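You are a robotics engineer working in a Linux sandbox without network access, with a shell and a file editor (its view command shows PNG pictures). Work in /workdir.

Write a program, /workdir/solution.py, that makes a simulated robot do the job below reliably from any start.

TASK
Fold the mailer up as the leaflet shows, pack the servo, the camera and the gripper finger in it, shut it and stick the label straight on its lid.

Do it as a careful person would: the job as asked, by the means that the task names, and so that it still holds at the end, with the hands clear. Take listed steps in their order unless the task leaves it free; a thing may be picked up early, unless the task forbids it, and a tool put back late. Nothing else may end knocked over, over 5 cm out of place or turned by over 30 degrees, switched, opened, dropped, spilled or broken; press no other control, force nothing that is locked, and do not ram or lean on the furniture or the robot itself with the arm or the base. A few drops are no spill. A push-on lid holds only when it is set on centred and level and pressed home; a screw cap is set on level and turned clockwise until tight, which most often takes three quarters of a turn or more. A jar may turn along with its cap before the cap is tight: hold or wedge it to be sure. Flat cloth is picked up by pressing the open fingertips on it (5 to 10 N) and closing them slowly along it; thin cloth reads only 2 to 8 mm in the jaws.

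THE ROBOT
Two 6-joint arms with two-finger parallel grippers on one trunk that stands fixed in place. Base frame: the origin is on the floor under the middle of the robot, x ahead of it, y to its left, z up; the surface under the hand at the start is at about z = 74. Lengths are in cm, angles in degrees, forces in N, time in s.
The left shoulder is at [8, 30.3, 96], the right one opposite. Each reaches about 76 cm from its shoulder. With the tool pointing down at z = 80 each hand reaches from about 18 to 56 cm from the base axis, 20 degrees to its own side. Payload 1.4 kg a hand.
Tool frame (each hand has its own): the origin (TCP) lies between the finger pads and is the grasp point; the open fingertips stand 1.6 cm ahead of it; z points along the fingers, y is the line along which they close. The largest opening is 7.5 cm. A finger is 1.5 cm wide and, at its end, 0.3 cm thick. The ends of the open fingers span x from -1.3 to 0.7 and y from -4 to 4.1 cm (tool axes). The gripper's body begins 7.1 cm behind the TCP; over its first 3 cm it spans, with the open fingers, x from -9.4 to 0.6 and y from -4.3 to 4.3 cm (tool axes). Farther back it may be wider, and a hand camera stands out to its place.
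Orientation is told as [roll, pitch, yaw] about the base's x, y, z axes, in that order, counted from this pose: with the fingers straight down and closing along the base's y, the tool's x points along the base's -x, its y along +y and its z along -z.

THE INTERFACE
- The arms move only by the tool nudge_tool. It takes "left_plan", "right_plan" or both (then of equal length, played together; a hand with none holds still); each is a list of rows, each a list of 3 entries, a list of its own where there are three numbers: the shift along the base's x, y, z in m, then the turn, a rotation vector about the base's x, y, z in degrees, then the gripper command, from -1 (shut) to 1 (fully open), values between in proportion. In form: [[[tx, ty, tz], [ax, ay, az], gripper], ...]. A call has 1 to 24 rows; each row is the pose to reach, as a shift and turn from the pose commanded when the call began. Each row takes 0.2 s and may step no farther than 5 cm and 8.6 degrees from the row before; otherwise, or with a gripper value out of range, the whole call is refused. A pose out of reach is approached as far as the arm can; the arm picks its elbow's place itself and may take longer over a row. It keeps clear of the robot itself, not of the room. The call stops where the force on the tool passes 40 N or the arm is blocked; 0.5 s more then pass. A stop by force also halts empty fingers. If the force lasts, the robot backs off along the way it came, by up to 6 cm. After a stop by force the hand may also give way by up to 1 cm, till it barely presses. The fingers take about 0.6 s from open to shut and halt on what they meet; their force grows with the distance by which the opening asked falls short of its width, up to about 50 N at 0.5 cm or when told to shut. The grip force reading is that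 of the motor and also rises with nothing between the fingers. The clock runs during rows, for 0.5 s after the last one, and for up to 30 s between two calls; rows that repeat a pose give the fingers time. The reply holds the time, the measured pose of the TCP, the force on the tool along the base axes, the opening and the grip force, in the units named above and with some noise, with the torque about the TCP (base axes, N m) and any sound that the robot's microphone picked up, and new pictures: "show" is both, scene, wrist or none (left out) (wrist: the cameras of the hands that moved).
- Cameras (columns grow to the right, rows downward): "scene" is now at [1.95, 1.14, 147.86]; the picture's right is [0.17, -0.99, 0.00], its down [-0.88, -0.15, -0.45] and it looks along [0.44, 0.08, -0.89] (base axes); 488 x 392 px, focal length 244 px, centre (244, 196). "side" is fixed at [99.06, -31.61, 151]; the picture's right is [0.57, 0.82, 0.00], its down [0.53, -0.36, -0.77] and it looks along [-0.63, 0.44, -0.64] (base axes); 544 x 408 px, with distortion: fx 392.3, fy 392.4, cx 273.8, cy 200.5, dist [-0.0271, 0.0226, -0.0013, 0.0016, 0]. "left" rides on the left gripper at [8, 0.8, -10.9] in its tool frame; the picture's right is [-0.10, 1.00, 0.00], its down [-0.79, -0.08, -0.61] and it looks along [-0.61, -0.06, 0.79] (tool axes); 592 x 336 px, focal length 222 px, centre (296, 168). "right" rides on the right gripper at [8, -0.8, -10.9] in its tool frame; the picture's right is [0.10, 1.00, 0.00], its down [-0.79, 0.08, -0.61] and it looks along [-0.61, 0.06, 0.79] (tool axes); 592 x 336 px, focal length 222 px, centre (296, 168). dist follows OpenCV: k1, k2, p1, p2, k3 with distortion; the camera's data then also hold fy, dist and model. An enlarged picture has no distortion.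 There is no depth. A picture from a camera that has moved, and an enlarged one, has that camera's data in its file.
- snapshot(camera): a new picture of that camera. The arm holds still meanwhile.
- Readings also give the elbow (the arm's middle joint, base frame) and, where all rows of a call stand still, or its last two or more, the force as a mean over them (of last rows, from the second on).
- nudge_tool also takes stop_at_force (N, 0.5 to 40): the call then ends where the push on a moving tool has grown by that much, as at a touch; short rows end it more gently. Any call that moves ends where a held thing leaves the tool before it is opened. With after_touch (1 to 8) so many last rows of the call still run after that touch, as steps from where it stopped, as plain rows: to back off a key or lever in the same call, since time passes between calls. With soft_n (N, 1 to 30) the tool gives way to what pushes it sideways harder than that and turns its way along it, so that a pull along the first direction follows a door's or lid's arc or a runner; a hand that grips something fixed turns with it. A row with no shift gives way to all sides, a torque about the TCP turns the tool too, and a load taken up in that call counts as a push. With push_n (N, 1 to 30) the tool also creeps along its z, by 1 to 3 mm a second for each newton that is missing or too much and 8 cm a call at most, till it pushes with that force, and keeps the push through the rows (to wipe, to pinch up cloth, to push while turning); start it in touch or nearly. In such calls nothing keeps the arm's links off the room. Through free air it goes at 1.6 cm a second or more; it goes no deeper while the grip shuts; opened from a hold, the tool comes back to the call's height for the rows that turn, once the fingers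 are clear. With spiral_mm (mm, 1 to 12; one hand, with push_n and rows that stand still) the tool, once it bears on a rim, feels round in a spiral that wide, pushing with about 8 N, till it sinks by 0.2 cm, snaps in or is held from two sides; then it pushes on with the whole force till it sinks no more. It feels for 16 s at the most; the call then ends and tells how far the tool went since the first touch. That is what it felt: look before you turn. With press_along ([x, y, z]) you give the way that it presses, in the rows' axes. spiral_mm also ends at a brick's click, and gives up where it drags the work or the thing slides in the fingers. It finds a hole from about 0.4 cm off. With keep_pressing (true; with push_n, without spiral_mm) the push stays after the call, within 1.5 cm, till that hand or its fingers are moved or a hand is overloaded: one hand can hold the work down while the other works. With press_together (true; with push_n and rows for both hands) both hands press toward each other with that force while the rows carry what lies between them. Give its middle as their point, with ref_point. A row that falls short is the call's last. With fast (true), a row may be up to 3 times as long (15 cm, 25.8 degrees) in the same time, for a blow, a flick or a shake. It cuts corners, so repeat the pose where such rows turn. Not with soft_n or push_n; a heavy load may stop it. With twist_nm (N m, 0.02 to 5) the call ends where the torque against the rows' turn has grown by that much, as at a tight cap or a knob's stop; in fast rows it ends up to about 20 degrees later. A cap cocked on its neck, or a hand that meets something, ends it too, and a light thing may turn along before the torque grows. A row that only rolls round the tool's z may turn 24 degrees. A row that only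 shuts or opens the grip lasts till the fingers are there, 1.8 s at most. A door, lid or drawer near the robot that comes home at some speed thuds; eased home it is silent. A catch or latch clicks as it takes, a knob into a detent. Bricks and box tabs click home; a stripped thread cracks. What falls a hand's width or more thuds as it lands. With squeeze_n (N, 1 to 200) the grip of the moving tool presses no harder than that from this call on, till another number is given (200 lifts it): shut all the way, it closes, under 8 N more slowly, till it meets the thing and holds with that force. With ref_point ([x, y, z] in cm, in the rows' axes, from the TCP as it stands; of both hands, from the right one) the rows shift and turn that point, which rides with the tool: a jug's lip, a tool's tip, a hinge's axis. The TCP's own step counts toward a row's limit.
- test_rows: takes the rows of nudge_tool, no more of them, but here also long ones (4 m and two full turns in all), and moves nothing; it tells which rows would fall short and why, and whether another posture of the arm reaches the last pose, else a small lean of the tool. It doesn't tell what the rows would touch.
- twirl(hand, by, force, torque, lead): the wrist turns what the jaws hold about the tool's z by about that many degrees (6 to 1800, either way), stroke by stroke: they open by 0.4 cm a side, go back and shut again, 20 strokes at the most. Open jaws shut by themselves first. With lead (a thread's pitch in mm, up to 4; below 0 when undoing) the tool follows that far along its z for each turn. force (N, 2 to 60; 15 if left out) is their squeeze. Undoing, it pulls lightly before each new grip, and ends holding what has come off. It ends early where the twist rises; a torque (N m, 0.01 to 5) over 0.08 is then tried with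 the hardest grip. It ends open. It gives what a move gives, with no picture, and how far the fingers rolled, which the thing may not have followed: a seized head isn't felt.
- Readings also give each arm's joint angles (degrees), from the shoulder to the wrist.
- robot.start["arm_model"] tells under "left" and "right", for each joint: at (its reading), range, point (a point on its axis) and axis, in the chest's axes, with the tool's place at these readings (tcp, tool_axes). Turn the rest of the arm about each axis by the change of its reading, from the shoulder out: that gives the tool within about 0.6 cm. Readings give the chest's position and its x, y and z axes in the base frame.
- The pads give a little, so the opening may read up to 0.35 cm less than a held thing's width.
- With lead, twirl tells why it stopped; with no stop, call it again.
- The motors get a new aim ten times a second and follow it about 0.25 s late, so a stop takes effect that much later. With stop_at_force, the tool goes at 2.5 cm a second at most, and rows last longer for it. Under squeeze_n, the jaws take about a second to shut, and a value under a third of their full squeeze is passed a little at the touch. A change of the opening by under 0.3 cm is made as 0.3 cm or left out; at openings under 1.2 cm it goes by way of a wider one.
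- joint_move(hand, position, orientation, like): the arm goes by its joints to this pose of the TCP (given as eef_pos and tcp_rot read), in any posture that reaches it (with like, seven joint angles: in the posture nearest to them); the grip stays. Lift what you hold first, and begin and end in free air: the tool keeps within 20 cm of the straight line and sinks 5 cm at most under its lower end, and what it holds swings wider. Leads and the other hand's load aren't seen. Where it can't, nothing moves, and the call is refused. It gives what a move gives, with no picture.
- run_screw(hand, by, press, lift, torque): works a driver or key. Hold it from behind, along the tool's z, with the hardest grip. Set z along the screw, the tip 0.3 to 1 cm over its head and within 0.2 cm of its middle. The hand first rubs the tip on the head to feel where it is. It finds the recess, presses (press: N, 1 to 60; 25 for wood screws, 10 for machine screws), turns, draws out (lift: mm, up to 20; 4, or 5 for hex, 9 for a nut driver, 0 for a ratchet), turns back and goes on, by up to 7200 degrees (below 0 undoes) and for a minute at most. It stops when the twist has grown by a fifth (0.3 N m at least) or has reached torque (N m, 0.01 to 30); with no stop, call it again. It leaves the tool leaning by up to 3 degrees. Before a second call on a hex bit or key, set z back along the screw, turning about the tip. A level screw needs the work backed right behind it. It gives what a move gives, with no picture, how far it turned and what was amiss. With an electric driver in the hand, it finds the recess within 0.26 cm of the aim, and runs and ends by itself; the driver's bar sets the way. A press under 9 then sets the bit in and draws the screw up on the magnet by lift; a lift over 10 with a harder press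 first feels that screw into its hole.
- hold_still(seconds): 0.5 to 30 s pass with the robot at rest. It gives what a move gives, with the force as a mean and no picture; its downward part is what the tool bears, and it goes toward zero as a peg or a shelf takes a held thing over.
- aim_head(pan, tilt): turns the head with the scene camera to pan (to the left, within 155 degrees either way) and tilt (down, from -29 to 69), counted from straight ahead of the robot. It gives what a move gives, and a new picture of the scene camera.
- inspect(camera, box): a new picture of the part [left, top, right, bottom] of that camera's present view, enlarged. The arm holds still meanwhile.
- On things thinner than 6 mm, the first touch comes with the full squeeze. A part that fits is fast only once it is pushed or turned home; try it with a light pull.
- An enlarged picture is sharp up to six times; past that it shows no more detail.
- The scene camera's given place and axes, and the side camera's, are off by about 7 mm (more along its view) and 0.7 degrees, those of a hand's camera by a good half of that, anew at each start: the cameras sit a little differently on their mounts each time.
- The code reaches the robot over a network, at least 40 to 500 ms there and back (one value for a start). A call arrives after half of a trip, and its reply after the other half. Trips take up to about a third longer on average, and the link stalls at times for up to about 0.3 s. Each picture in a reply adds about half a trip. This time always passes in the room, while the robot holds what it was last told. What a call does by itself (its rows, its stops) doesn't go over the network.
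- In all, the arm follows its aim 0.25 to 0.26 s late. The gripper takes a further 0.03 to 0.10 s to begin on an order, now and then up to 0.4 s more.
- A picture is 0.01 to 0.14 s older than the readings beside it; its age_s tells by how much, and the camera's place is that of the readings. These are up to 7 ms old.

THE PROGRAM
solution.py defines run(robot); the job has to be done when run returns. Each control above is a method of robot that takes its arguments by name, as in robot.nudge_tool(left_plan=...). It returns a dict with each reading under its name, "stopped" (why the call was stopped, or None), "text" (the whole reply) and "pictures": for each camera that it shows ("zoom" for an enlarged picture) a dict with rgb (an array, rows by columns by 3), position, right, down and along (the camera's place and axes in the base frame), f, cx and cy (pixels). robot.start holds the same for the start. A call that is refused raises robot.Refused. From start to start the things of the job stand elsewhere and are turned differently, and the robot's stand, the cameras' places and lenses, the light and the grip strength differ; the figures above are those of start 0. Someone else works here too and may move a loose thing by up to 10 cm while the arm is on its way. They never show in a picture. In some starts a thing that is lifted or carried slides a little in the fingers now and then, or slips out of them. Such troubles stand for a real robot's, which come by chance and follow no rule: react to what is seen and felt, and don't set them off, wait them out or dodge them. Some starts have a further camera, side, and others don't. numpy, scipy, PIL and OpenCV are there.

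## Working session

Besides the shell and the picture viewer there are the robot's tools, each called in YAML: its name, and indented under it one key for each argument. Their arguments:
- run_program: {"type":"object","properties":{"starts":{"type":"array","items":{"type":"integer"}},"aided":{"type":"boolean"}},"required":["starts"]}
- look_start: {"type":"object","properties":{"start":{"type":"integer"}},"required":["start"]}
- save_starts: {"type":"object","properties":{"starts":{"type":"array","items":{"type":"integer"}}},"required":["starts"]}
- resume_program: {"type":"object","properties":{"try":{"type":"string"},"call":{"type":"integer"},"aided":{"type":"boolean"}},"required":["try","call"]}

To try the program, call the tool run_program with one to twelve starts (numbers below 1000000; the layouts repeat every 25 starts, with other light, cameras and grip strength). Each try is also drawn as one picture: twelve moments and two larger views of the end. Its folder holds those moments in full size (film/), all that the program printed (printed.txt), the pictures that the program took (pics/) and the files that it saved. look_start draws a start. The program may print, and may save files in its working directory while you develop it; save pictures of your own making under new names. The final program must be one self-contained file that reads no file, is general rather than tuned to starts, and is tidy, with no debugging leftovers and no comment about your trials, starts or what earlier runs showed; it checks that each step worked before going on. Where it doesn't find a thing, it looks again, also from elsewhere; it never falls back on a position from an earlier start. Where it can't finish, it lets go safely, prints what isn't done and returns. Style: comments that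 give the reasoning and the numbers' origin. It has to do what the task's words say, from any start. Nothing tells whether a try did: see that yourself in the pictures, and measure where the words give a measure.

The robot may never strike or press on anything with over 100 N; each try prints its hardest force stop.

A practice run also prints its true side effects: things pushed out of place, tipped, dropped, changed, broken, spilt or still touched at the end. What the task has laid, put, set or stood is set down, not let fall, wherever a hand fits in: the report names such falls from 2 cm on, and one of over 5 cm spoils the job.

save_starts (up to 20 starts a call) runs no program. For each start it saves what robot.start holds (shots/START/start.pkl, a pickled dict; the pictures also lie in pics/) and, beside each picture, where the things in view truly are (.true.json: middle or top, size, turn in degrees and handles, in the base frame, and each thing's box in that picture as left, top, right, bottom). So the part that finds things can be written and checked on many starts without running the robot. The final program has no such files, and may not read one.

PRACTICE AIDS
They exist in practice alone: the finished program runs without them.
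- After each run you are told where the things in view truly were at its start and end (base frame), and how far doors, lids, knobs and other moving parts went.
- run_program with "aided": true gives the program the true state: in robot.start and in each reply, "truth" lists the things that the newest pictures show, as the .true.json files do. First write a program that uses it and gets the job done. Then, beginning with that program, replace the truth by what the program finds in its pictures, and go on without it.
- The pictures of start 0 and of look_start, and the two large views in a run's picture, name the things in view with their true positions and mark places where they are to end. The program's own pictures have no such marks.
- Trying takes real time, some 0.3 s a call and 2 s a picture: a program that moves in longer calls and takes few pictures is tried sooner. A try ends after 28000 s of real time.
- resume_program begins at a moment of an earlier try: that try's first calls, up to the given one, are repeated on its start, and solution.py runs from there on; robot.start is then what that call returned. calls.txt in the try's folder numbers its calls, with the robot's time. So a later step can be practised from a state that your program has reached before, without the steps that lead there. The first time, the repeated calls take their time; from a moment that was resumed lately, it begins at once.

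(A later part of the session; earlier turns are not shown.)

```bash
cd /workdir/src; cat p5.py
```

```text
# ---------------------------------------------------------------- folding

# A crease springs back to a little over half of the angle that it was bent by, and takes
# 2 to 4 N at a panel's edge. The pushes below are these forces along the panel's arc.
PALM = vec(0.6, 0, -7.1)    # where the gripper's body meets the root of the fingers


def each(part, value):
    return {f'{h} {part}': value for h in HANDS}


def lifting(crease, radius, along, across, room=1.8):
    """Waypoints (distance from the floor's middle, height, push (inward, upward)) that lift a flat panel to 45 degrees.

    No finger gets under flat card, so friction has to lift it by its edge: the crease takes the force
    `across`, and the pad holds on while about three times that presses along the card. The finger leaves
    the table slowly, or it would jump over the edge.
    """
    edge = crease + radius
    waypoints = [(edge + room, 1.2), (edge + room, 0, (0, -3)), (edge + 0.3, 0, (2, -3)),
                 *((edge, 0, (along, -down)) for down in (4, 3, 2, 2, 1.3, 0.6))]
    for angle in (0, 1, 2, 3, 4.5, 6, 8, 10, *range(12, 46, 3)):
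        bend = across * min(1, angle / 28)
        push = along * cos(angle) + bend * sin(angle), bend * cos(angle) - along * sin(angle)
        waypoints.append((crease + radius * cos(angle), (radius + 0.2) * sin(angle), push))
    return waypoints


class Folder(Dragger):
    """Folds the blank into an open box."""

    hold = {}    # the hand that holds the half-folded box, with its aim

    def pinch(self, hand, goal, least=0.1):
        """Shuts the fingers and checks that there is card between them; card reads 0.2."""
        self.go(**{hand: goal}, hold=2)
        self.check_grip(hand, least)

    def check_grip(self, hand, least=0.1):
        if self.arms.gap(hand) < least:
            raise Failed(f'the {hand} hand has no card between its fingers')

    def check_bent(self, least, *names):
        for name in names:
            if self.folds[name] < least:
                raise Failed(f'the {name} stands at only {self.folds[name]:.0f} degrees')

    def check_follows(self, *hands, most=2.2):
        for hand in hands:
            if norm(self.arms.miss(hand)) > most:
                raise Failed(f'the {hand} hand is held up')

    def bears(self, hand):
        """Whether the hand meets half the push that it is to give; if not, it has slipped off."""
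        push = self.arms.aim[hand].push
        return -self.arms.force(hand) @ push > 0.5 * push @ push

    def against(self, hand, path, holder, share=0.8, **how):
        """The other hand holds the mailer, and leans against a share of the push, or its soft arm would give way."""
        leaning = [holder.but(push=holder.push - share * a.push * [1, 1, 0]) for a in path]
        self.go(**{hand: path, OTHER[hand]: leaning}, **how)

    def stretch(self, hand, u, v, easy):
        """By how much a hand must lean at a point farther than `easy` from its shoulder: a stretched arm follows badly."""
        return np.clip(2.2 * (norm(self.from_shoulder(hand, apply(self.M, [SIDE[hand] * u, v, 0]))) - easy), 0, 20)

    def holder(self, hand, u, v, z=CARD, push=0, out=30):
        """Shut fingertips on the flat card, at u to this hand's side."""
        return self.at([SIDE[hand] * u, v, z], lean(hand, out, self.stretch(hand, u, v, 42 + out / 6)), 0, [0, 0, -push])

    def side_of_finger(self, hand, u, v, z, push=(0, 0), gap=3, out=13):
        """The outer finger's pad at u to this hand's side, pushing (inward, upward).

        The lean keeps the other finger off the card, also when the push bends the hand by some degrees.
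        """
        s = SIDE[hand]
        near = self.stretch(hand, 14, v, 42)
        R = lean(hand, out, near)
        return self.at([s * u, v, z + 0.6 * sin(near)], R, gap, [-s * push[0], 0, push[1]],
                       vec(0, s * np.sign(R[0, 1]) * gap / 2, 1.6))

    def bend_inner_walls(self):
        """Squeezes the blank between its two ends, so that they rise, and bends them to 40 degrees.

        While both ends are held, at 21 degrees, the blank is set on its place.
        """
        def edge(h, u, z, push=(0, 0)):
            return self.side_of_finger(h, u, 0, z, push)

        def lift(move):
            way = lifting(17, 6.6, 11, 3.5)
            move(way[:-8], step=0.5, ramp=1.5)
            if move is squeeze:
                self.M = self.work
                move([way[-9]], step=1, swing=2)
            move(way[-8:], step=0.5)
            move([(22.5, 4.4, (2, 0)), (25.4, 4)], step=1)

        def alone(waypoints, **how):
            self.against(hand, [edge(hand, *w) for w in waypoints], self.holder(other, 4, 0, push=press), **how)

        squeeze = partial(self.both, edge)
        loose = each('inner', (0, 60))
        self.approach(lambda: {h: [edge(h, 25.4, 12), edge(h, 25.4, 3)] for h in HANDS}, loose, step=4.5)
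        if max(self.folds[name] for name in loose) < 8:
            lift(squeeze)
            self.folds.update(each('inner', 22))
            self.look(loose)
        # Squeezed in a row, one wall bends more than the other: so each is finished while the blank is held.
        for hand, other in OTHER.items():
            name = f'{hand} inner'
            press = 20 if self.folds[name] < 9 else 9
            self.go(**{hand: [edge(hand, 25.4, 10), edge(hand, 25.4, 10), edge(hand, 25.4, 1.5)],
                       other: [edge(other, 22, 11), self.holder(other, 4, 0, 9), self.holder(other, 4, 0, 1.5)]}, step=4.5)
            self.go(**{other: [self.holder(other, 4, 0, push=2), self.holder(other, 4, 0, push=press)]}, step=0.6, ramp=3)
            if self.folds[name] < 9:
                lift(alone)
            alone([(25.4, 0.4), (23.6, 0.5, (1.5, 0)), (22.6, 2.4, (2.5, 0.5)), (20.6, 3.8, (3, 0.5)),
                   (18.6, 4.4, (3, 0)), (17.4, 4.5, (3, 0))], step=1, hold=1)
            alone([(20.5, 4.4, (1.5, 0)), (23, 4), (25, 5)], step=1.5)
            self.folds[name] = 40
            self.go(**{hand: edge(hand, 25, 10), other: [self.holder(other, 4, 0), self.holder(other, 4, 0, 10)]}, ramp=5)
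        self.look(loose)
        self.check_bent(26, *loose)

    def front_edge(self, reach, z, push=(0, 0), gap=3):
        """The right hand's nearer finger before the front wall's edge, beside its notch, pushing (inward, upward)."""
        R = lean('right', 4 * gap, 7 + 2 * gap, 90)
        return self.at([2.1, -reach, z], R, gap, [0, *push], vec(0, -np.sign(R[1, 1]) * gap / 2, 1.6))

    def lift_front_wall(self):
        """The left hand presses the floor down in line with the right one, which lifts the front wall's edge.

        17 N, with a lean against half the push, are as much as the left shoulder gives.
        """
        def holder(z=CARD, push=0):
            return self.holder('left', -0.3, 3, z, push, out=38)

        def against(waypoints, **how):
            self.against('right', [self.front_edge(*w) for w in waypoints], holder(push=17), 0.57, **how)

        for along in (13, 14.5, 11.5, 13):
            self.approach(lambda: dict(left=self.holder('left', 3, 3, 10), right=self.front_edge(13.5, 12)), {'front': (0, 90)})
            if self.folds['front'] > 9:
                return
            self.go(left=holder(1.5), right=[self.front_edge(14.2, z) for z in (8, 1.2)])
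            self.go(left=[holder(push=2), holder(push=17)], step=0.5, ramp=3)
            against(lifting(6.15, 6.65, along, 5, 1.3), step=0.5, ramp=1.5)
            against([(11.6, 4.4, (2, 0)), (14.2, 3.8)], step=1, ramp=3)
            self.go(left=holder(), ramp=5)
        raise Failed('the front wall does not lift')

    def raise_front_wall(self):
        """The left hand presses the floor down; the right one gets under the front wall and bends it far over."""
        def holder(z=CARD, push=0):
            return self.holder('left', 2.5 + 0.25 * far, 3, z, push)

        def behind(angle, push):
            normal = vec(0, sin(angle), cos(angle))
            point = vec(np.interp(angle, [60, 110], [2.2, 4.5]), -6.15 - 5.6 * cos(angle), 0.14 + 5.6 * sin(angle))
            R = lean('right', np.interp(angle, [60, 110], [0, 25]), np.interp(angle, [60, 150], [7, 3]), 90)
            return self.at(point - 0.45 * normal, R, 0, push * normal)

        def against(path, **how):
            self.against('right', path, holder(push=16), 0.7, **how)

        edge = partial(self.front_edge, gap=0)
        loose, far = {'front': (0, 90)}, max(0, self.M[0, 3] - 40)
        if self.folds['front'] < 60:
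            self.go(left=holder(1.5), right=[edge(14, 8), edge(14, 1.5)])
            self.go(left=[holder(push=2), holder(push=16)], right=edge(13.7, 0, (0, -1)), step=0.5, ramp=3)
            against([edge(13, 0, (3, -1)), edge(12.7, 0.9, (5, 0.5)), edge(11.7, 2.5, (4.5, 1.5)),
                     edge(10.4, 3.8, (4, 1.5))], step=0.7)
            against([behind(a, np.interp(a, [65, 135, 150], [3.3, 4.5, 9])) for a in (65, 90, 115, 135, 148)],
                    step=1.2, hold=2)
            against([behind(a, f) for a, f in ((135, 3), (110, 1.5), (85, 0), (65, 0))], step=2)
            self.folds['front'] = 78
        self.go(right=self.at([9, -10, 12], lean('right', 20, 5, 90), 0), left=[holder(), holder(10)], ramp=5)
        self.look(loose)
        self.check_bent(60, 'front')
        self.folds['front'] = 78

    def clamp(self, hand, gap, push=(0, 0, 0)):
        """Astride the front wall, which leans outward by 11 degrees."""
        point = vec(SIDE[hand] * 6, -6.15 - 5.3 * sin(11), 0.14 + 5.3 * cos(11))
        return self.at(point, lean(hand, 22, 11, 90), gap, push, TCP)

    def take_front_wall(self, hand, meanwhile=dict):
        """Grips the front wall, and by it moves the mailer to where the hands reach all of it."""
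        self.approach(lambda: {hand: self.clamp(hand, 4.5).but(back=7), **meanwhile()})
        self.go(**{hand: self.clamp(hand, 4.5)})
        self.pinch(hand, self.clamp(hand, 0))
        self.M = self.fold_place
        self.go(**{hand: self.clamp(hand, 0)}, **meanwhile(), step=1.2, swing=2, hold=1)
        self.go(**{hand: self.clamp(hand, 0, -13 * Z)}, ramp=3, trim=0.6)

    def leave_front_wall(self, hand):
        self.go(**{hand: self.clamp(hand, 0)}, ramp=4)
        self.go(**{hand: self.clamp(hand, 2.5)}, hold=1)
        self.go(**{hand: self.clamp(hand, 2.5).but(back=7)})

    def centre_blank(self, loose=None):
        """Looks at the half-folded mailer, and brings it back if it has been moved."""
        self.look(loose)
        if max(np.divide(apart(self.M, self.fold_place), (2.5, 6))) > 1:
            self.park()
            hand = 'left' if self.M[1, 3] > 0 else 'right'
            self.take_front_wall(hand)
            self.leave_front_wall(hand)
            self.look(loose)

    def fold_front_ear(self, hand):
        """The other hand holds the front wall while this one swings its ear round against it."""
        other, s = OTHER[hand], SIDE[hand]

        def behind(angle, push=0, off=0.9):
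            wall = self.M @ about(vec(0, -6.15, 0.14), U, 11)
            along, normal = vec(s * cos(angle), sin(angle), 0), vec(-s * sin(angle), cos(angle), 0)
            R = lean(hand, np.interp(angle, [0, 90, 170], [32, 30, 20]), np.interp(angle, [0, 90, 160], [0, -5, -10]),
                     np.interp(angle, [60, 140], [90, 0]))
            return aim(wall, vec(s * 9.49, -6.15, 3.6) + 4 * along - off * normal, R, 0, push * normal)

        def against(path, **how):
            self.against(hand, path, self.clamp(other, 0, -13 * Z), **how)

        self.take_front_wall(other, lambda: {hand: behind(-3, off=2.2).but(back=10)})
        self.look()
        against([behind(-3, off=2.2).but(back=7), behind(-3, off=2.2)])
        against([behind(a, np.interp(a, [-3, 12, 170], [0, 2, 2.5])) for a in range(0, 169, 12)], step=1.5, hold=2)
        self.check_follows(hand)
        against([behind(a, f) for a, f in ((165, 2), (150, 1.5), (135, 1), (120, 0.6), (105, 0), (90, 0))], step=2)
        self.folds[f'{hand} front ear'] = 92
        self.go(**{hand: [behind(90, off=1.4), behind(90, off=1.4).but(back=9)], other: self.clamp(other, 0)}, ramp=4)
        self.leave_front_wall(other)

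    def fold_back_ear(self, hand):
        """Lifts a back ear by friction, then gets under it and lays it over on the back wall."""
        other, name = OTHER[hand], f'{hand} back ear'

        def holder(z=CARD, push=0):
            return self.holder(other, 2.5, 5, z, push, out=18)

        def edge(u, z, push=(0, 0), gap=3, out=13):
            return self.side_of_finger(hand, u, 9, z, push, gap, out)

        def behind(angle, push):
            return (9.49 + 4.3 * cos(angle) + 0.5 * sin(angle), 0.14 + 4.3 * sin(angle) - 0.5 * cos(angle),
                    (push * sin(angle), push * cos(angle)), 0, np.interp(angle, [45, 110], [13, 20]))

        def against(waypoints, **how):
            self.against(hand, [edge(*w) for w in waypoints], holder(push=press), **how)

        loose, press = {name: (0, 110)}, 18
        self.centre_blank()
        self.both(lambda h: self.at([SIDE[h] * 16, -2, 14], lean(h, 12, 0, 20), 2), [()], step=4.5, swing=8)
        self.approach(lambda: {hand: edge(17.5, 11), other: self.holder(other, 9, 5, 12, out=18)}, loose)
        if self.folds[name] < 70:
            self.go(**{hand: [edge(16.8, 8), edge(16.8, 1.2)], other: [holder(10), holder(1.5)]})
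            self.go(**{other: [holder(push=2), holder(push=press)]}, step=0.5, ramp=3)
            for along in (10, 8, 12) if self.folds[name] < 14 else ():
                against(lifting(9.49, 5.55, along, 2), step=0.5, ramp=1.5)
                lifted = self.bears(hand)
                against([(14.3, 4, (1, 0)), (17, 3.3)], step=1, ramp=3)
                if lifted:
                    break
            press = 9
            against([(16.7, 3, (0, 0), 0), (16.5, 0.2, (0, 0), 0)], step=1.5, ramp=3)
            against([(15, 0.3, (1.5, 0), 0), (14.4, 1.3, (2, 0.3), 0), (13.3, 2.4, (1.8, 0.5), 0),
                     (11.8, 3.6, (1.8, 0.4), 0)], step=0.7)
            against([behind(a, 2 + (a - 90) / 160) for a in (90, 110, 130, 150, 162, 172)], step=1, hold=2)
            against([behind(a, f) for a, f in ((160, 2), (140, 1.3), (120, 0.7), (100, 0), (80, 0))], step=2)
            self.folds[name] = 90
            self.go(**{hand: [edge(13, 11, gap=0), edge(20, 12, gap=0)],
                       other: [holder(), holder(10), self.holder(other, 12, 3, 12, out=18)]}, ramp=5)
            self.look(loose)
        self.check_bent(70, name)

    def back_ear(self, hand, wall, attitude, gap, push=0):
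        """Astride a back ear, with the back wall at the angle `wall`; at attitude 90 along the wall's normal."""
        frame = self.M @ about(vec(0, 6.15, 0.14), U, wall)
        return aim(frame, [SIDE[hand] * 9.45, 10.3, 3.95], lean(hand, 0, attitude - 90), gap, tip=TCP).but(push=-push * Z)

    def raise_back_wall(self):
        """Raises the back wall by its ears, the right hand halfway and the left one fully; the left holds on."""
        def take(hand, wall, attitude):
            self.go(**{hand: self.back_ear(hand, wall, attitude, 3.5)})
            self.pinch(hand, self.back_ear(hand, wall, attitude, 0))

        def hover(hand, wall, attitude):
            return self.back_ear(hand, wall, attitude + 8, 3.5).but(back=5)

        def aside(hand):
            return self.at([SIDE[hand] * 19, -3, 14], lean(hand, 15, 15), 3.5)

        self.both(aside, [()], step=4)
        self.centre_blank({'back': (0, 70)})
        self.both(aside, [()], step=4)
        if self.folds['back'] < 25:
            start, half = self.folds['back'], 42
            attitude = 90 + min(14, self.stretch('right', 9.45, 9.5, 45))
            self.approach(lambda: dict(right=hover('right', start, attitude)))
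            take('right', start, attitude)
            self.go(right=[self.back_ear('right', *a, 0, 4) for a in np.linspace((start, attitude), (half, 89), 6)[1:]], step=1.5)
            self.folds['back'] = half
            self.go(left=hover('left', half, 49))
            take('left', half, 49)
            self.go(right=self.back_ear('right', half, 89, 3), left=self.back_ear('left', half, 49, 0, 4), hold=1)
            self.go(right=[self.back_ear('right', half, 70, 3.5).but(back=6), aside('right')])
        else:
            half = self.folds['back']
            self.go(left=hover('left', half, 49))
            take('left', half, 49)
        self.go(left=[self.back_ear('left', a, 49, 0, 5) for a in np.linspace(half, 92, 6)[1:]], step=1.5)
        hold = self.back_ear('left', 92, 49, 0, 12)
        # Only an upright back wall keeps the side wall from leaning in and turning the ears with it.
        for _ in range(4):
            self.go(left=hold, ramp=3)
            self.check_grip('left')
            self.folds['back'] = 90
            self.look({'back': (66, 108)})
            if abs(self.folds['back'] - 89) < 2.5:
                break
            back = self.M @ about(vec(0, 6.15, 0.14), U, 90 - self.folds['back']) @ inv(self.M)
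            hold = Aim(back @ hold.T, 0, hold.push, TCP)
        self.hold = dict(left=hold)

    def raise_side_wall(self, hand):
        """Pulls an outer wall up by its inner wall; let go, it rests at about 40 degrees."""
        s = SIDE[hand]

        def inner(wall, slope, gap, push=0, beyond=0):
            radius = 3.9 + beyond
            R = lean(hand, 90 - slope)
            R = turn(R[:, 1] * np.sign(R[0, 1]), 30) @ R
            point = s * (9.83 + 7.4 * cos(wall) + radius * cos(slope)), -1.5, 0.15 + 7.4 * sin(wall) + radius * sin(slope)
            return self.at(point, R, gap, [-s * push * sin(wall), 0, push * cos(wall)])

        # The lower finger comes down 2 cm beyond the inner wall's edge, and then goes under it.
        outward = s * self.M[:3, 0]
        self.approach(lambda: {hand: inner(0, 65, 5, beyond=7).but(2.5 * outward)}, {f'{hand} wall': (0, 50)})
        if self.folds[f'{hand} wall'] < 22:
            self.go(**{hand: [inner(0, 60, 5).but(3 * outward), inner(0, 58, 5, beyond=-0.8)]}, step=2)
            self.pinch(hand, inner(0, 62, 0, beyond=-0.5))
            self.go(**{hand: [inner(w, a, 0, 2.5, -0.5) for w, a in ((20, 70), (45, 82), (62, 92), (76, 100))]},
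                    step=1.5)
            self.go(**{hand: inner(79, 106, 0, 3.5, -0.5)}, hold=2, trim=1)
            self.check_grip(hand)
            self.go(**{hand: inner(48, 85, 0)}, step=1.5)
            self.go(**{hand: inner(48, 85, 3)})
            self.folds.update({f'{hand} wall': 38, f'{hand} inner': 39})
        self.go(**{hand: inner(48, 85, 3, beyond=5)})

    def roll_inner_wall(self, hand):
        """One finger pushes the outer wall up while the other rolls the inner wall over the ears."""
        s = SIDE[hand]

        def tips(inside, outside, push=(0, 0), v=2.8, near=45):
            span, middle = np.subtract(outside, inside), np.add(outside, inside) / 2
            R = lean(hand, -heading(span))
            R = turn(R[:, 1] * np.sign(R[0, 1]), near) @ R
            return self.at([s * middle[0], v, middle[1]], R, min(7.5, norm(span)), [-s * push[0], 0, push[1]])

        def rolled(angle, outside, push):
            return tips((9.5 + 4.3 * cos(angle) + 0.2 * sin(angle), 6.9 + 4.3 * sin(angle) - 0.2 * cos(angle)),
                        outside, push)

        self.go(**{hand: [tips((19.5, 16), (22, 15.5), v=1, near=35), tips((19.5, 8), (22, 7.3))]})
        self.go(**{hand: [tips((15.8, 7.8), (20.5, 5), (0.5, 0)), tips((12.7, 8.4), (17.6, 4.6), (1, 0.5)),
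                          tips((10.8, 9.3), (15.9, 5.7), (1.5, 0.7))]}, step=1.5)
        self.folds.update({f'{hand} wall': 80, f'{hand} inner': 60})
        self.go(**{hand: tips((9, 9.4), (14.2, 5.7), (2, -0.5))}, step=1.5)
        self.go(**{hand: tips((6.8, 9.2), (11.6, 5.4), (2.5, -1))}, step=1.5)
        for waypoint in ((160, (10.4, 4.6), (3, -2)), (180, (10, 4.2), (3, -3)), (200, (10, 3.8), (3, -3)),
                         (220, (10, 3.3), (3, -3)), (240, (10, 3), (2.5, -4)), (255, (10, 2.8), (2, -4))):
            self.go(**{hand: rolled(*waypoint)}, step=1, hold=1)
            self.check_follows(hand)
        self.folds.update({f'{hand} wall': 90, f'{hand} rim': 90, f'{hand} inner': 90})

    def seat_inner_wall(self, hand):
        """The palm presses the wall's top down, with the fingers shut on it, till the tabs click home."""
        s = SIDE[hand]

        def palm(z, gap, push, near=54):
            return self.at([s * 9.5, -3.2, z], lean(hand, 0, near), gap, [-s, 0, -push], PALM)

        def move(waypoints, squeeze, **how):
            with suppress(Stopped):
                self.go(**{hand: [palm(*w) for w in waypoints]}, ramp=3, options=dict(squeeze_n=squeeze), **how)

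        self.arms.heard = ''
        self.go(**{hand: palm(7.3, 1.7, 10, 52)}, step=0.5, hold=1)
        # The squeeze levers the ears down, but its friction holds the card up; so squeeze and press take turns.
        # At the click the wall's top is still some degrees high, so one more round follows.
        for _ in range(10):
            clicked = 'click' in self.arms.heard
            move([(7.3, 0, 21, near) for near in (54, 49, 59, 54)], 13, swing=3)
            if self.arms.gap(hand) > 1.4 or clicked:
                move([(7.2, 1.25, 22), (7.2, 1.25, 29)], 13, hold=3)
            else:
                # The tabs stand on the floor: unloaded, they slide over their slots, and a light squeeze keeps them there.
                move([(7.3, 0, 8)], 16, hold=2)
                move([(7.2, 0, 29)], 5, hold=3)
            if clicked:
                break
        self.go(**{hand: palm(7.5, 2.5, 0)}, ramp=5, options=dict(squeeze_n=200))
        if 'click' not in self.arms.heard:
            raise Failed(f'the {hand} wall\'s tabs did not click home')
        self.folds.update({'front': 90, f'{hand} front ear': 90, f'{hand} back ear': 90})

    def fold_side(self, hand):
        """Folds a side wall, with new attempts if need be, while the other hand keeps its hold."""
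        for _ in range(3):
            try:
                self.go(**self.hold, ramp=4)
                self.check_grip(OTHER[hand])
                self.raise_side_wall(hand)
                self.roll_inner_wall(hand)
                return self.seat_inner_wall(hand)
            except Failed as trouble:
                print(f'Trouble with the {hand} wall: {trouble}.')
                # The wall springs open, and would wedge between fingers that are not wide apart.
                now = Aim(self.arms.true(hand), 7.5)
                self.go(**{hand: now}, **self.hold, hold=3, ramp=6, options=dict(squeeze_n=200))
                self.go(**{hand: [now.but(up * Z + SIDE[hand] * out * self.M[:3, 0]) for out, up in ((1, 4), (3, 8), (7, 11))]})
                self.look({f'{hand} wall': (0, 90), f'{hand} inner': (30, 120)})
        raise Failed(f'the {hand} wall is not locked')

    def side_wall(self, hand, gap, push=0, z=4.5, v=-1):
        return self.at([SIDE[hand] * 9.5, v, z], lean(hand, 0, 25), gap, [0, 0, -push], TCP)

    def change_holder(self):
        """The right hand takes over holding the box, by the wall that it has just locked."""
        self.go(right=self.side_wall('right', 2.5))
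        self.pinch('right', self.side_wall('right', 0), 0.6)
        self.go(right=self.side_wall('right', 0, 10), left=self.hold['left'].but(push=(0, 0, 0)), ramp=4)
        self.hold = dict(right=self.arms.aim['right'])
        self.go(left=self.arms.aim['left'].but(gap=2.5), hold=1)
        self.go(left=[self.arms.aim['left'].but(shift=6.5 * Z), self.at([-20, -3, 14], lean('left', 15, 25), 3.5)])

    def hold_right_wall(self):
        if not self.arms.aim['right'].push.any():
            self.approach(lambda: dict(right=self.side_wall('right', 3.5, z=11, v=-4)))
            self.go(right=self.side_wall('right', 3.5))
            self.pinch('right', self.side_wall('right', 0), 0.6)
            self.hold = dict(right=self.side_wall('right', 0, 10))

    def box_place(self):
        """The lid is shut best a little farther from the robot than the walls are folded."""
        return flat(44, np.clip(self.M[1, 3], -1, 2), -90)

    def slide_box(self):
        """Both hands, astride the side walls, slide the box to its place."""
        self.go(left=self.side_wall('left', 2.5), right=self.side_wall('right', 0), ramp=4)
        self.pinch('left', self.side_wall('left', 0), 0.6)
        self.check_grip('right', 0.6)
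        self.M = self.box_place()
        self.both(self.side_wall, [(0,)], step=1.2, swing=2)
        self.both(self.side_wall, [(0,)], trim=0.8, hold=1)
        self.both(self.side_wall, [(3,)], hold=1)
        self.both(self.side_wall, [(3, 0, 12, -4.5)])

    def centre_box(self):
        """Looks at the open box, and slides it back if it has been moved."""
        self.park()
        self.look()
        if max(np.divide(apart(self.M, self.box_place()), (3, 6))) > 1:
            self.approach(lambda: {h: self.side_wall(h, 3.5, z=12, v=-4.5) for h in HANDS}, step=4.5, swing=8)
            self.both(self.side_wall, [(3.5,)])
            self.slide_box()
            self.park()
            self.look()
```

```bash
cd /workdir/src; cat p0.py p1.py
```

```text
"""Folds a mailer, packs three spares in it, shuts it and labels its lid.

Lengths are in cm, angles in degrees and forces in N. Most poses are given in the mailer's
frame: u to its right, v to its back (toward the lid), z up from the table.
"""
import copy
import itertools
from contextlib import suppress
from functools import partial

import cv2
import numpy as np
from scipy.ndimage import map_coordinates
from scipy.optimize import least_squares
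from scipy.spatial.distance import cdist
from scipy.spatial.transform import Rotation

HANDS = ('left', 'right')
SIDE = {'left': -1, 'right': 1}
OTHER = {'left': 'right', 'right': 'left'}
U, V, Z = np.eye(3)
TABLE = 74.0


class Failed(Exception):
    """A step did not work."""


class Stopped(Failed):
    """The robot ended a move early: it was blocked or overloaded."""


class Dropped(Failed):
    """What a hand carried has left its fingers."""


# ---------------------------------------------------------------- geometry

def vec(*values):
    return np.array(values, float)


def norm(v):
    return float(np.linalg.norm(v))


def unit(v):
    return np.asarray(v, float) / norm(v)


def sin(angle):
    return np.sin(np.radians(angle))


def cos(angle):
    return np.cos(np.radians(angle))


def heading(v):
    return float(np.degrees(np.arctan2(v[1], v[0])))


def wrap(angle, period=360):
    return (angle + period / 2) % period - period / 2


def from_rotvec(v):
    return cv2.Rodrigues(np.radians(np.asarray(v, float)))[0]


def rotvec(R):
    return np.degrees(Rotation.from_matrix(R).as_rotvec())


def turn(axis, angle):
    return from_rotvec(unit(axis) * angle)


def pose(p, R=np.eye(3)):
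    T = np.eye(4)
    T[:3, :3], T[:3, 3] = R, p
    return T


def flat(x, y, yaw, z=TABLE):
    return pose([x, y, z], turn(Z, yaw))


def place(T):
    """x, y and yaw of a frame that lies flat."""
    return vec(T[0, 3], T[1, 3], heading(T[:, 0]))


def inv(T):
    return pose(-T[:3, :3].T @ T[:3, 3], T[:3, :3].T)


def apply(T, p):
    return np.asarray(p, float) @ T[:3, :3].T + T[:3, 3]


def about(point, axis, angle):
    R = turn(axis, angle)
    return pose(point - R @ point, R)


def apart(A, B):
    """The distance and the angle between two poses."""
    return norm(A[:3, 3] - B[:3, 3]), norm(rotvec(A[:3, :3] @ B[:3, :3].T))


def between(A, B, share):
    return pose(A[:3, 3] + share * (B[:3, 3] - A[:3, 3]),
                from_rotvec(share * rotvec(B[:3, :3] @ A[:3, :3].T)) @ A[:3, :3])


def tool(z, x):
    """The tool's axes, given the way that the fingers point and the camera's side."""
    z = unit(z)
    x = unit(x - z * (x @ z))
    return np.c_[x, np.cross(z, x), z]


def lean(hand, out=0, near=0, roll=0):
    """Fingers down, the wrist leaning outward by `out` and toward the robot by `near`.

    At roll 0 the hand's camera is on the robot's side and the jaws close along u;
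    at roll 90 the camera is on the outer side and they close along v.
    """
    s = SIDE[hand]
    return turn(U, near) @ turn(V, s * out) @ turn(Z, s * roll) @ tool(-Z, -V)


# ---------------------------------------------------------------- arms

TIP = vec(0, 0, 1.6)    # between the fingertips, in the tool's frame
TCP = vec(0, 0, 0)
# The joints are springs with friction: their stiffness (N m/rad) and how far they trail
# a command (degrees), from how the readings follow the commands.
STIFFNESS = vec(80, 80, 80, 10, 10, 10)
TRAIL = vec(0.21, 0.65, 0.42, 0.3, 0.38, 0.36)
JOINTS = [0, 1, 3, 4, 5, 6]    # the third reading belongs to no joint
# Each joint keeps this far from its ends, and the elbow from being stretched straight.
RESERVE = np.array([(4, -4), (4, -4), (20, -4), (4, -4), (4, -4), (4, -4)])
MOST_LAG = 7.6    # the robot takes an arm for blocked when a large joint lags by 10 degrees


class Chain:
    """One arm's kinematics, from robot.start['arm_model']."""

    def __init__(self, model, chest):
        self.at = np.array(model['at'])[JOINTS]
        self.range = np.array(model['range'])[JOINTS]
        self.point = np.array(model['point'])[JOINTS] + chest
        self.axis = np.array([unit(model['axis'][i]) for i in JOINTS])
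        u, _, vt = np.linalg.svd(np.array(model['tool_axes']).T)
        self.tool = pose(np.array(model['tcp']) + chest, u @ vt)

    def bent(self, offset, base):
        """The same arm with `offset` added to its joints' readings and its foot moved by `base`."""
        chain = copy.copy(self)
        chain.at, chain.tool = self.at - offset, base @ self.tool
        chain.point, chain.axis = apply(base, self.point), self.axis @ base[:3, :3].T
        return chain

    def links(self, q):
        """The tool's pose, and a point on each joint's axis with its direction."""
        T = np.eye(4)
        points, axes = np.empty((6, 3)), np.empty((6, 3))
        for i in range(6):
            points[i], axes[i] = apply(T, self.point[i]), T[:3, :3] @ self.axis[i]
            R = from_rotvec(self.axis[i] * (q[i] - self.at[i]))
            T = T @ pose(self.point[i] - R @ self.point[i], R)
        return T @ self.tool, points, axes

    def forward(self, q):
        return self.links(q)[0]

    def solve(self, T, q, rounds=40, tip=TCP, lever=15):
        """Damped least squares from q on, with a turn counted as the shift that it gives at `lever`.

        Also tells whether T is reached, to 1 mm.
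        """
        low, high = (self.range + RESERVE).T
        q = np.clip(q, low, high)
        for _ in range(rounds):
            now, points, axes = self.links(q)
            swing = cv2.Rodrigues(T[:3, :3] @ now[:3, :3].T)[0].ravel()
            error = np.r_[apply(T, tip) - apply(now, tip), lever * swing]
            J = np.c_[np.cross(axes, apply(now, tip) - points), lever * axes].T
            for _ in range(3):
                step = np.degrees(np.linalg.solve(J.T @ J + 0.5 * np.eye(6), J.T @ error))
                stuck = (q <= low) & (step < 0) | (q >= high) & (step > 0)
                if not stuck.any():
                    break
                J[:, stuck] = 0
            q = np.clip(q + step * 25 / max(25, np.abs(step).max()), low, high)
            if np.abs(step).max() < 0.02:
                break
        return q, norm(error) < 0.1

    def nearest(self, T, q, tip):
        """Joint angles for T; at the end of its reach the tool leans about `tip` as little as it must."""
        q, reached = self.solve(T, q, tip=tip)
        if not reached:
            q = self.solve(T, q, tip=tip, lever=1.5)[0]
            off, angle = apart(self.forward(q) @ pose(tip), T @ pose(tip))
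            if off > 0.3 or angle > 22:
                raise Failed('a pose is out of reach')
        return q


class Aim:
    """Where a tool is truly to be, its opening, and the push that it is to give at `tip`."""

    def __init__(self, T, gap, push=(0, 0, 0), tip=TIP):
        self.T, self.gap, self.push, self.tip = T, gap, np.array(push, float), tip

    def but(self, shift=(0, 0, 0), back=0, gap=None, push=None):
        """The same aim, shifted in the base frame or drawn back along the fingers."""
        return Aim(pose(shift - back * self.T[:3, 2]) @ self.T, self.gap if gap is None else gap,
                   self.push if push is None else push, self.tip)


def aim(frame, point, R, gap, push=(0, 0, 0), tip=TIP):
    """The aim that puts the tool's point `tip` at `point`, all given in `frame`."""
    return Aim(frame @ pose(np.array(point, float) - R @ tip, R), gap, frame[:3, :3] @ push, tip)


class Arms:
    """Turns true poses and pushes into rows for nudge_tool."""

    def __init__(self, robot):
        self.robot, self.reply = robot, robot.start
        chest = np.array(robot.start['chest position'])
        self.model = {h: Chain(robot.start['arm_model'][h], chest) for h in HANDS}
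        self.chain = dict(self.model)                   # the arms as they truly are
        self.trail = {h: np.zeros(6) for h in HANDS}    # -1 to 1: the way each joint last went
        self.bias = {h: np.zeros(3) for h in HANDS}
        self.sent = {h: self.read(h) for h in HANDS}    # the poses last commanded
        self.aim = {h: Aim(self.true(h), self.gap(h)) for h in HANDS}
        self.heard = ''

    def call(self, name, **arguments):
        reply = getattr(self.robot, name)(**arguments)
        if 'left_eef_pos' in reply:
            self.reply = reply
        self.heard += ''.join(t for t in reply['text'].split('\n') if t.startswith('heard'))
        return reply

    def gap(self, hand):
        return self.reply[hand + '_finger_gap']

    def force(self, hand):
        return np.array(self.reply[hand + '_ft_force'])

    def angles(self, hand):
        return np.array(self.reply[hand + '_joint angles'])[JOINTS]

    def read(self, hand):
        R = Rotation.from_euler('xyz', self.reply[hand + '_tcp_rot'], degrees=True).as_matrix()
        return pose(self.reply[hand + '_eef_pos'], R @ np.diag([-1, 1, -1]))

    def correction(self, hand):
        """Takes a pose that rides on the hand from where it is read to where it truly is."""
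        q = self.angles(hand)
        return self.chain[hand].forward(q) @ inv(self.model[hand].forward(q))

    def true(self, hand):
        return self.correction(hand) @ self.read(hand)

    def miss(self, hand):
        """By how much the working point of the tool is off its aim."""
        wanted = self.aim[hand]
        return apply(self.true(hand), wanted.tip) - apply(wanted.T, wanted.tip)

    def restart(self, *hands):
        """A stop leaves the command up to 1.5 cm from where the hand is read; joint_move sets it there."""
        for hand in hands:
            self.sent[hand] = self.read(hand)
            with suppress(self.robot.Refused):
                self.call('joint_move', hand=hand, position=list(self.reply[hand + '_eef_pos']),
                          orientation=list(self.reply[hand + '_tcp_rot']), like=list(self.reply[hand + '_joint angles']))
            self.aim[hand] = Aim(self.true(hand), self.aim[hand].gap)

    def command(self, hand, wanted, q0, trail):
        """The pose to ask for: ahead of the aim by what the push and the friction take."""
        chain = self.chain[hand]
        q = chain.nearest(pose(self.bias[hand]) @ wanted.T, q0, wanted.tip)
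        now, points, axes = chain.links(q)
        torque = np.cross(axes, apply(now, wanted.tip) - points) @ wanted.push / 100
        lag = np.degrees(torque / STIFFNESS)
        lag *= MOST_LAG / max(MOST_LAG, *np.abs(lag[:3]))
        trail = np.clip(trail + (q - q0) / 0.25, -1, 1)
        return self.model[hand].forward(np.clip(q + lag + TRAIL * trail, *(chain.range + RESERVE / 2).T)), q, trail

    def plan(self, paths, step, swing, ramp):
        """Rows (command, aim, trail) by hand; the hands pass their waypoints together."""
        last, trail = dict(self.aim), dict(self.trail)
        q = {h: self.chain[h].solve(last[h].T, self.angles(h), tip=last[h].tip, lever=1.5)[0] for h in paths}
        rows = {h: [] for h in paths}
        for i in range(max(map(len, paths.values()))):
            goals = {h: path[min(i, len(path) - 1)] for h, path in paths.items()}
            count = 1
            for h, goal in goals.items():
                way = max(np.divide(apart(goal.T, last[h].T), (step, swing)))
                load = norm(goal.push - last[h].push) / ramp
                count = max(count, int(np.ceil(max(load, way + load * (0.3 if way > 1 else 1)) - 1e-6)))
            for h, goal in goals.items():
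                for share in np.arange(1, count + 1) / count:
                    mid = Aim(between(last[h].T, goal.T, share), goal.gap,
                              last[h].push + share * (goal.push - last[h].push), goal.tip)
                    asked, q[h], trail[h] = self.command(h, mid, q[h], trail[h])
                    rows[h].append((asked, mid, trail[h]))
                last[h] = goal
        return rows

    def shorten(self, rows):
        """Halves the rows that pass nudge_tool's limits of 5 cm and 8.6 degrees."""
        i = 0
        while i < len(next(iter(rows.values()))):
            before = {h: r[i - 1][0] if i else self.sent[h] for h, r in rows.items()}
            if any(max(np.divide(apart(r[i][0], before[h]), (4.8, 8.4))) > 1 for h, r in rows.items()):
                for h, r in rows.items():
                    r.insert(i, (between(before[h], r[i][0], 0.5),) + r[i][1:])
            else:
                i += 1

    def row(self, hand, asked, gap):
        sent = self.sent[hand]
        return [((asked[:3, 3] - sent[:3, 3]) / 100).tolist(),
                rotvec(asked[:3, :3] @ sent[:3, :3].T).tolist(), float(np.clip(gap / 3.75 - 1, -1, 1))]

    def go(self, step=3.0, swing=7.0, ramp=2.0, hold=0, trim=0, carrying=False, options=None, **paths):
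        """Moves the hands through their aims.

        step, swing and ramp bound the shift, the turn and the change of push from row to row;
        `hold` more rows stand still at the end; `trim` is the share of the present miss
        that is made up for on top of the last call's share.
        """
        paths = {h: p if isinstance(p, list) else [p] for h, p in paths.items()}
        for h in paths:
            self.bias[h] = np.clip(self.bias[h] - trim * self.miss(h), -1.5, 1.5) if trim else np.zeros(3)
        rows = self.plan(paths, step, swing, ramp)
        rows = {h: r + [r[-1]] * hold for h, r in rows.items()}
        for _ in range(40):
            self.shorten(rows)
            plans = {h + '_plan': [self.row(h, asked, mid.gap) for asked, mid, _ in r[:24]]
                     for h, r in rows.items()}
            reply = self.call('nudge_tool', **plans, **(options or {}))
            stop = reply['stopped'] or ('out of reach' if 'out of reach' in reply['text'] else '')
            if 'held thing left' in stop and not carrying:
                # Card that slides from between the fingers ends a call too: go on from that row.
                rows = {h: r[int(stop.split('row ')[1].split()[0]) - 1:] for h, r in rows.items()}
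                count = len(next(iter(rows.values())))
                for h in HANDS:
                    rows.setdefault(h, [(self.sent[h], self.aim[h], self.trail[h])] * count)
                self.restart(*HANDS)
                continue
            if stop:
                self.restart(*(rows if 'out of reach' in stop else HANDS))
                raise (Dropped if 'held thing left' in stop else Stopped)(f'a move ended early: {stop}')
            for h, r in rows.items():
                self.sent[h], self.aim[h], self.trail[h] = r[:24][-1]
            for h in rows:
                # So far from its command a hand bears 12 N or more, unless the robot has backed it off.
                if apart(self.sent[h], self.read(h))[0] > 7 and norm(self.force(h)) < 6:
                    self.restart(h)
                    raise Stopped(f'the {h} hand was overloaded')
            rows = {h: r[24:] for h, r in rows.items()}
            if not any(rows.values()):
                return reply
        raise Failed('a move was stopped again and again')

    def by_joints(self, hand, goal, like=None):
        """Waypoints that turn all joints evenly, which passes the wrist's straight pose well."""
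        chain = self.chain[hand]
        q0 = chain.solve(self.aim[hand].T, self.angles(hand))[0]
        q1 = chain.nearest(goal.T, q0 if like is None else like, goal.tip)
        count = int(np.abs(q1 - q0).max() / 6) + 1
        return [Aim(chain.forward(q0 + (q1 - q0) * i / count), goal.gap, tip=goal.tip)
                for i in range(1, count)] + [goal]
```

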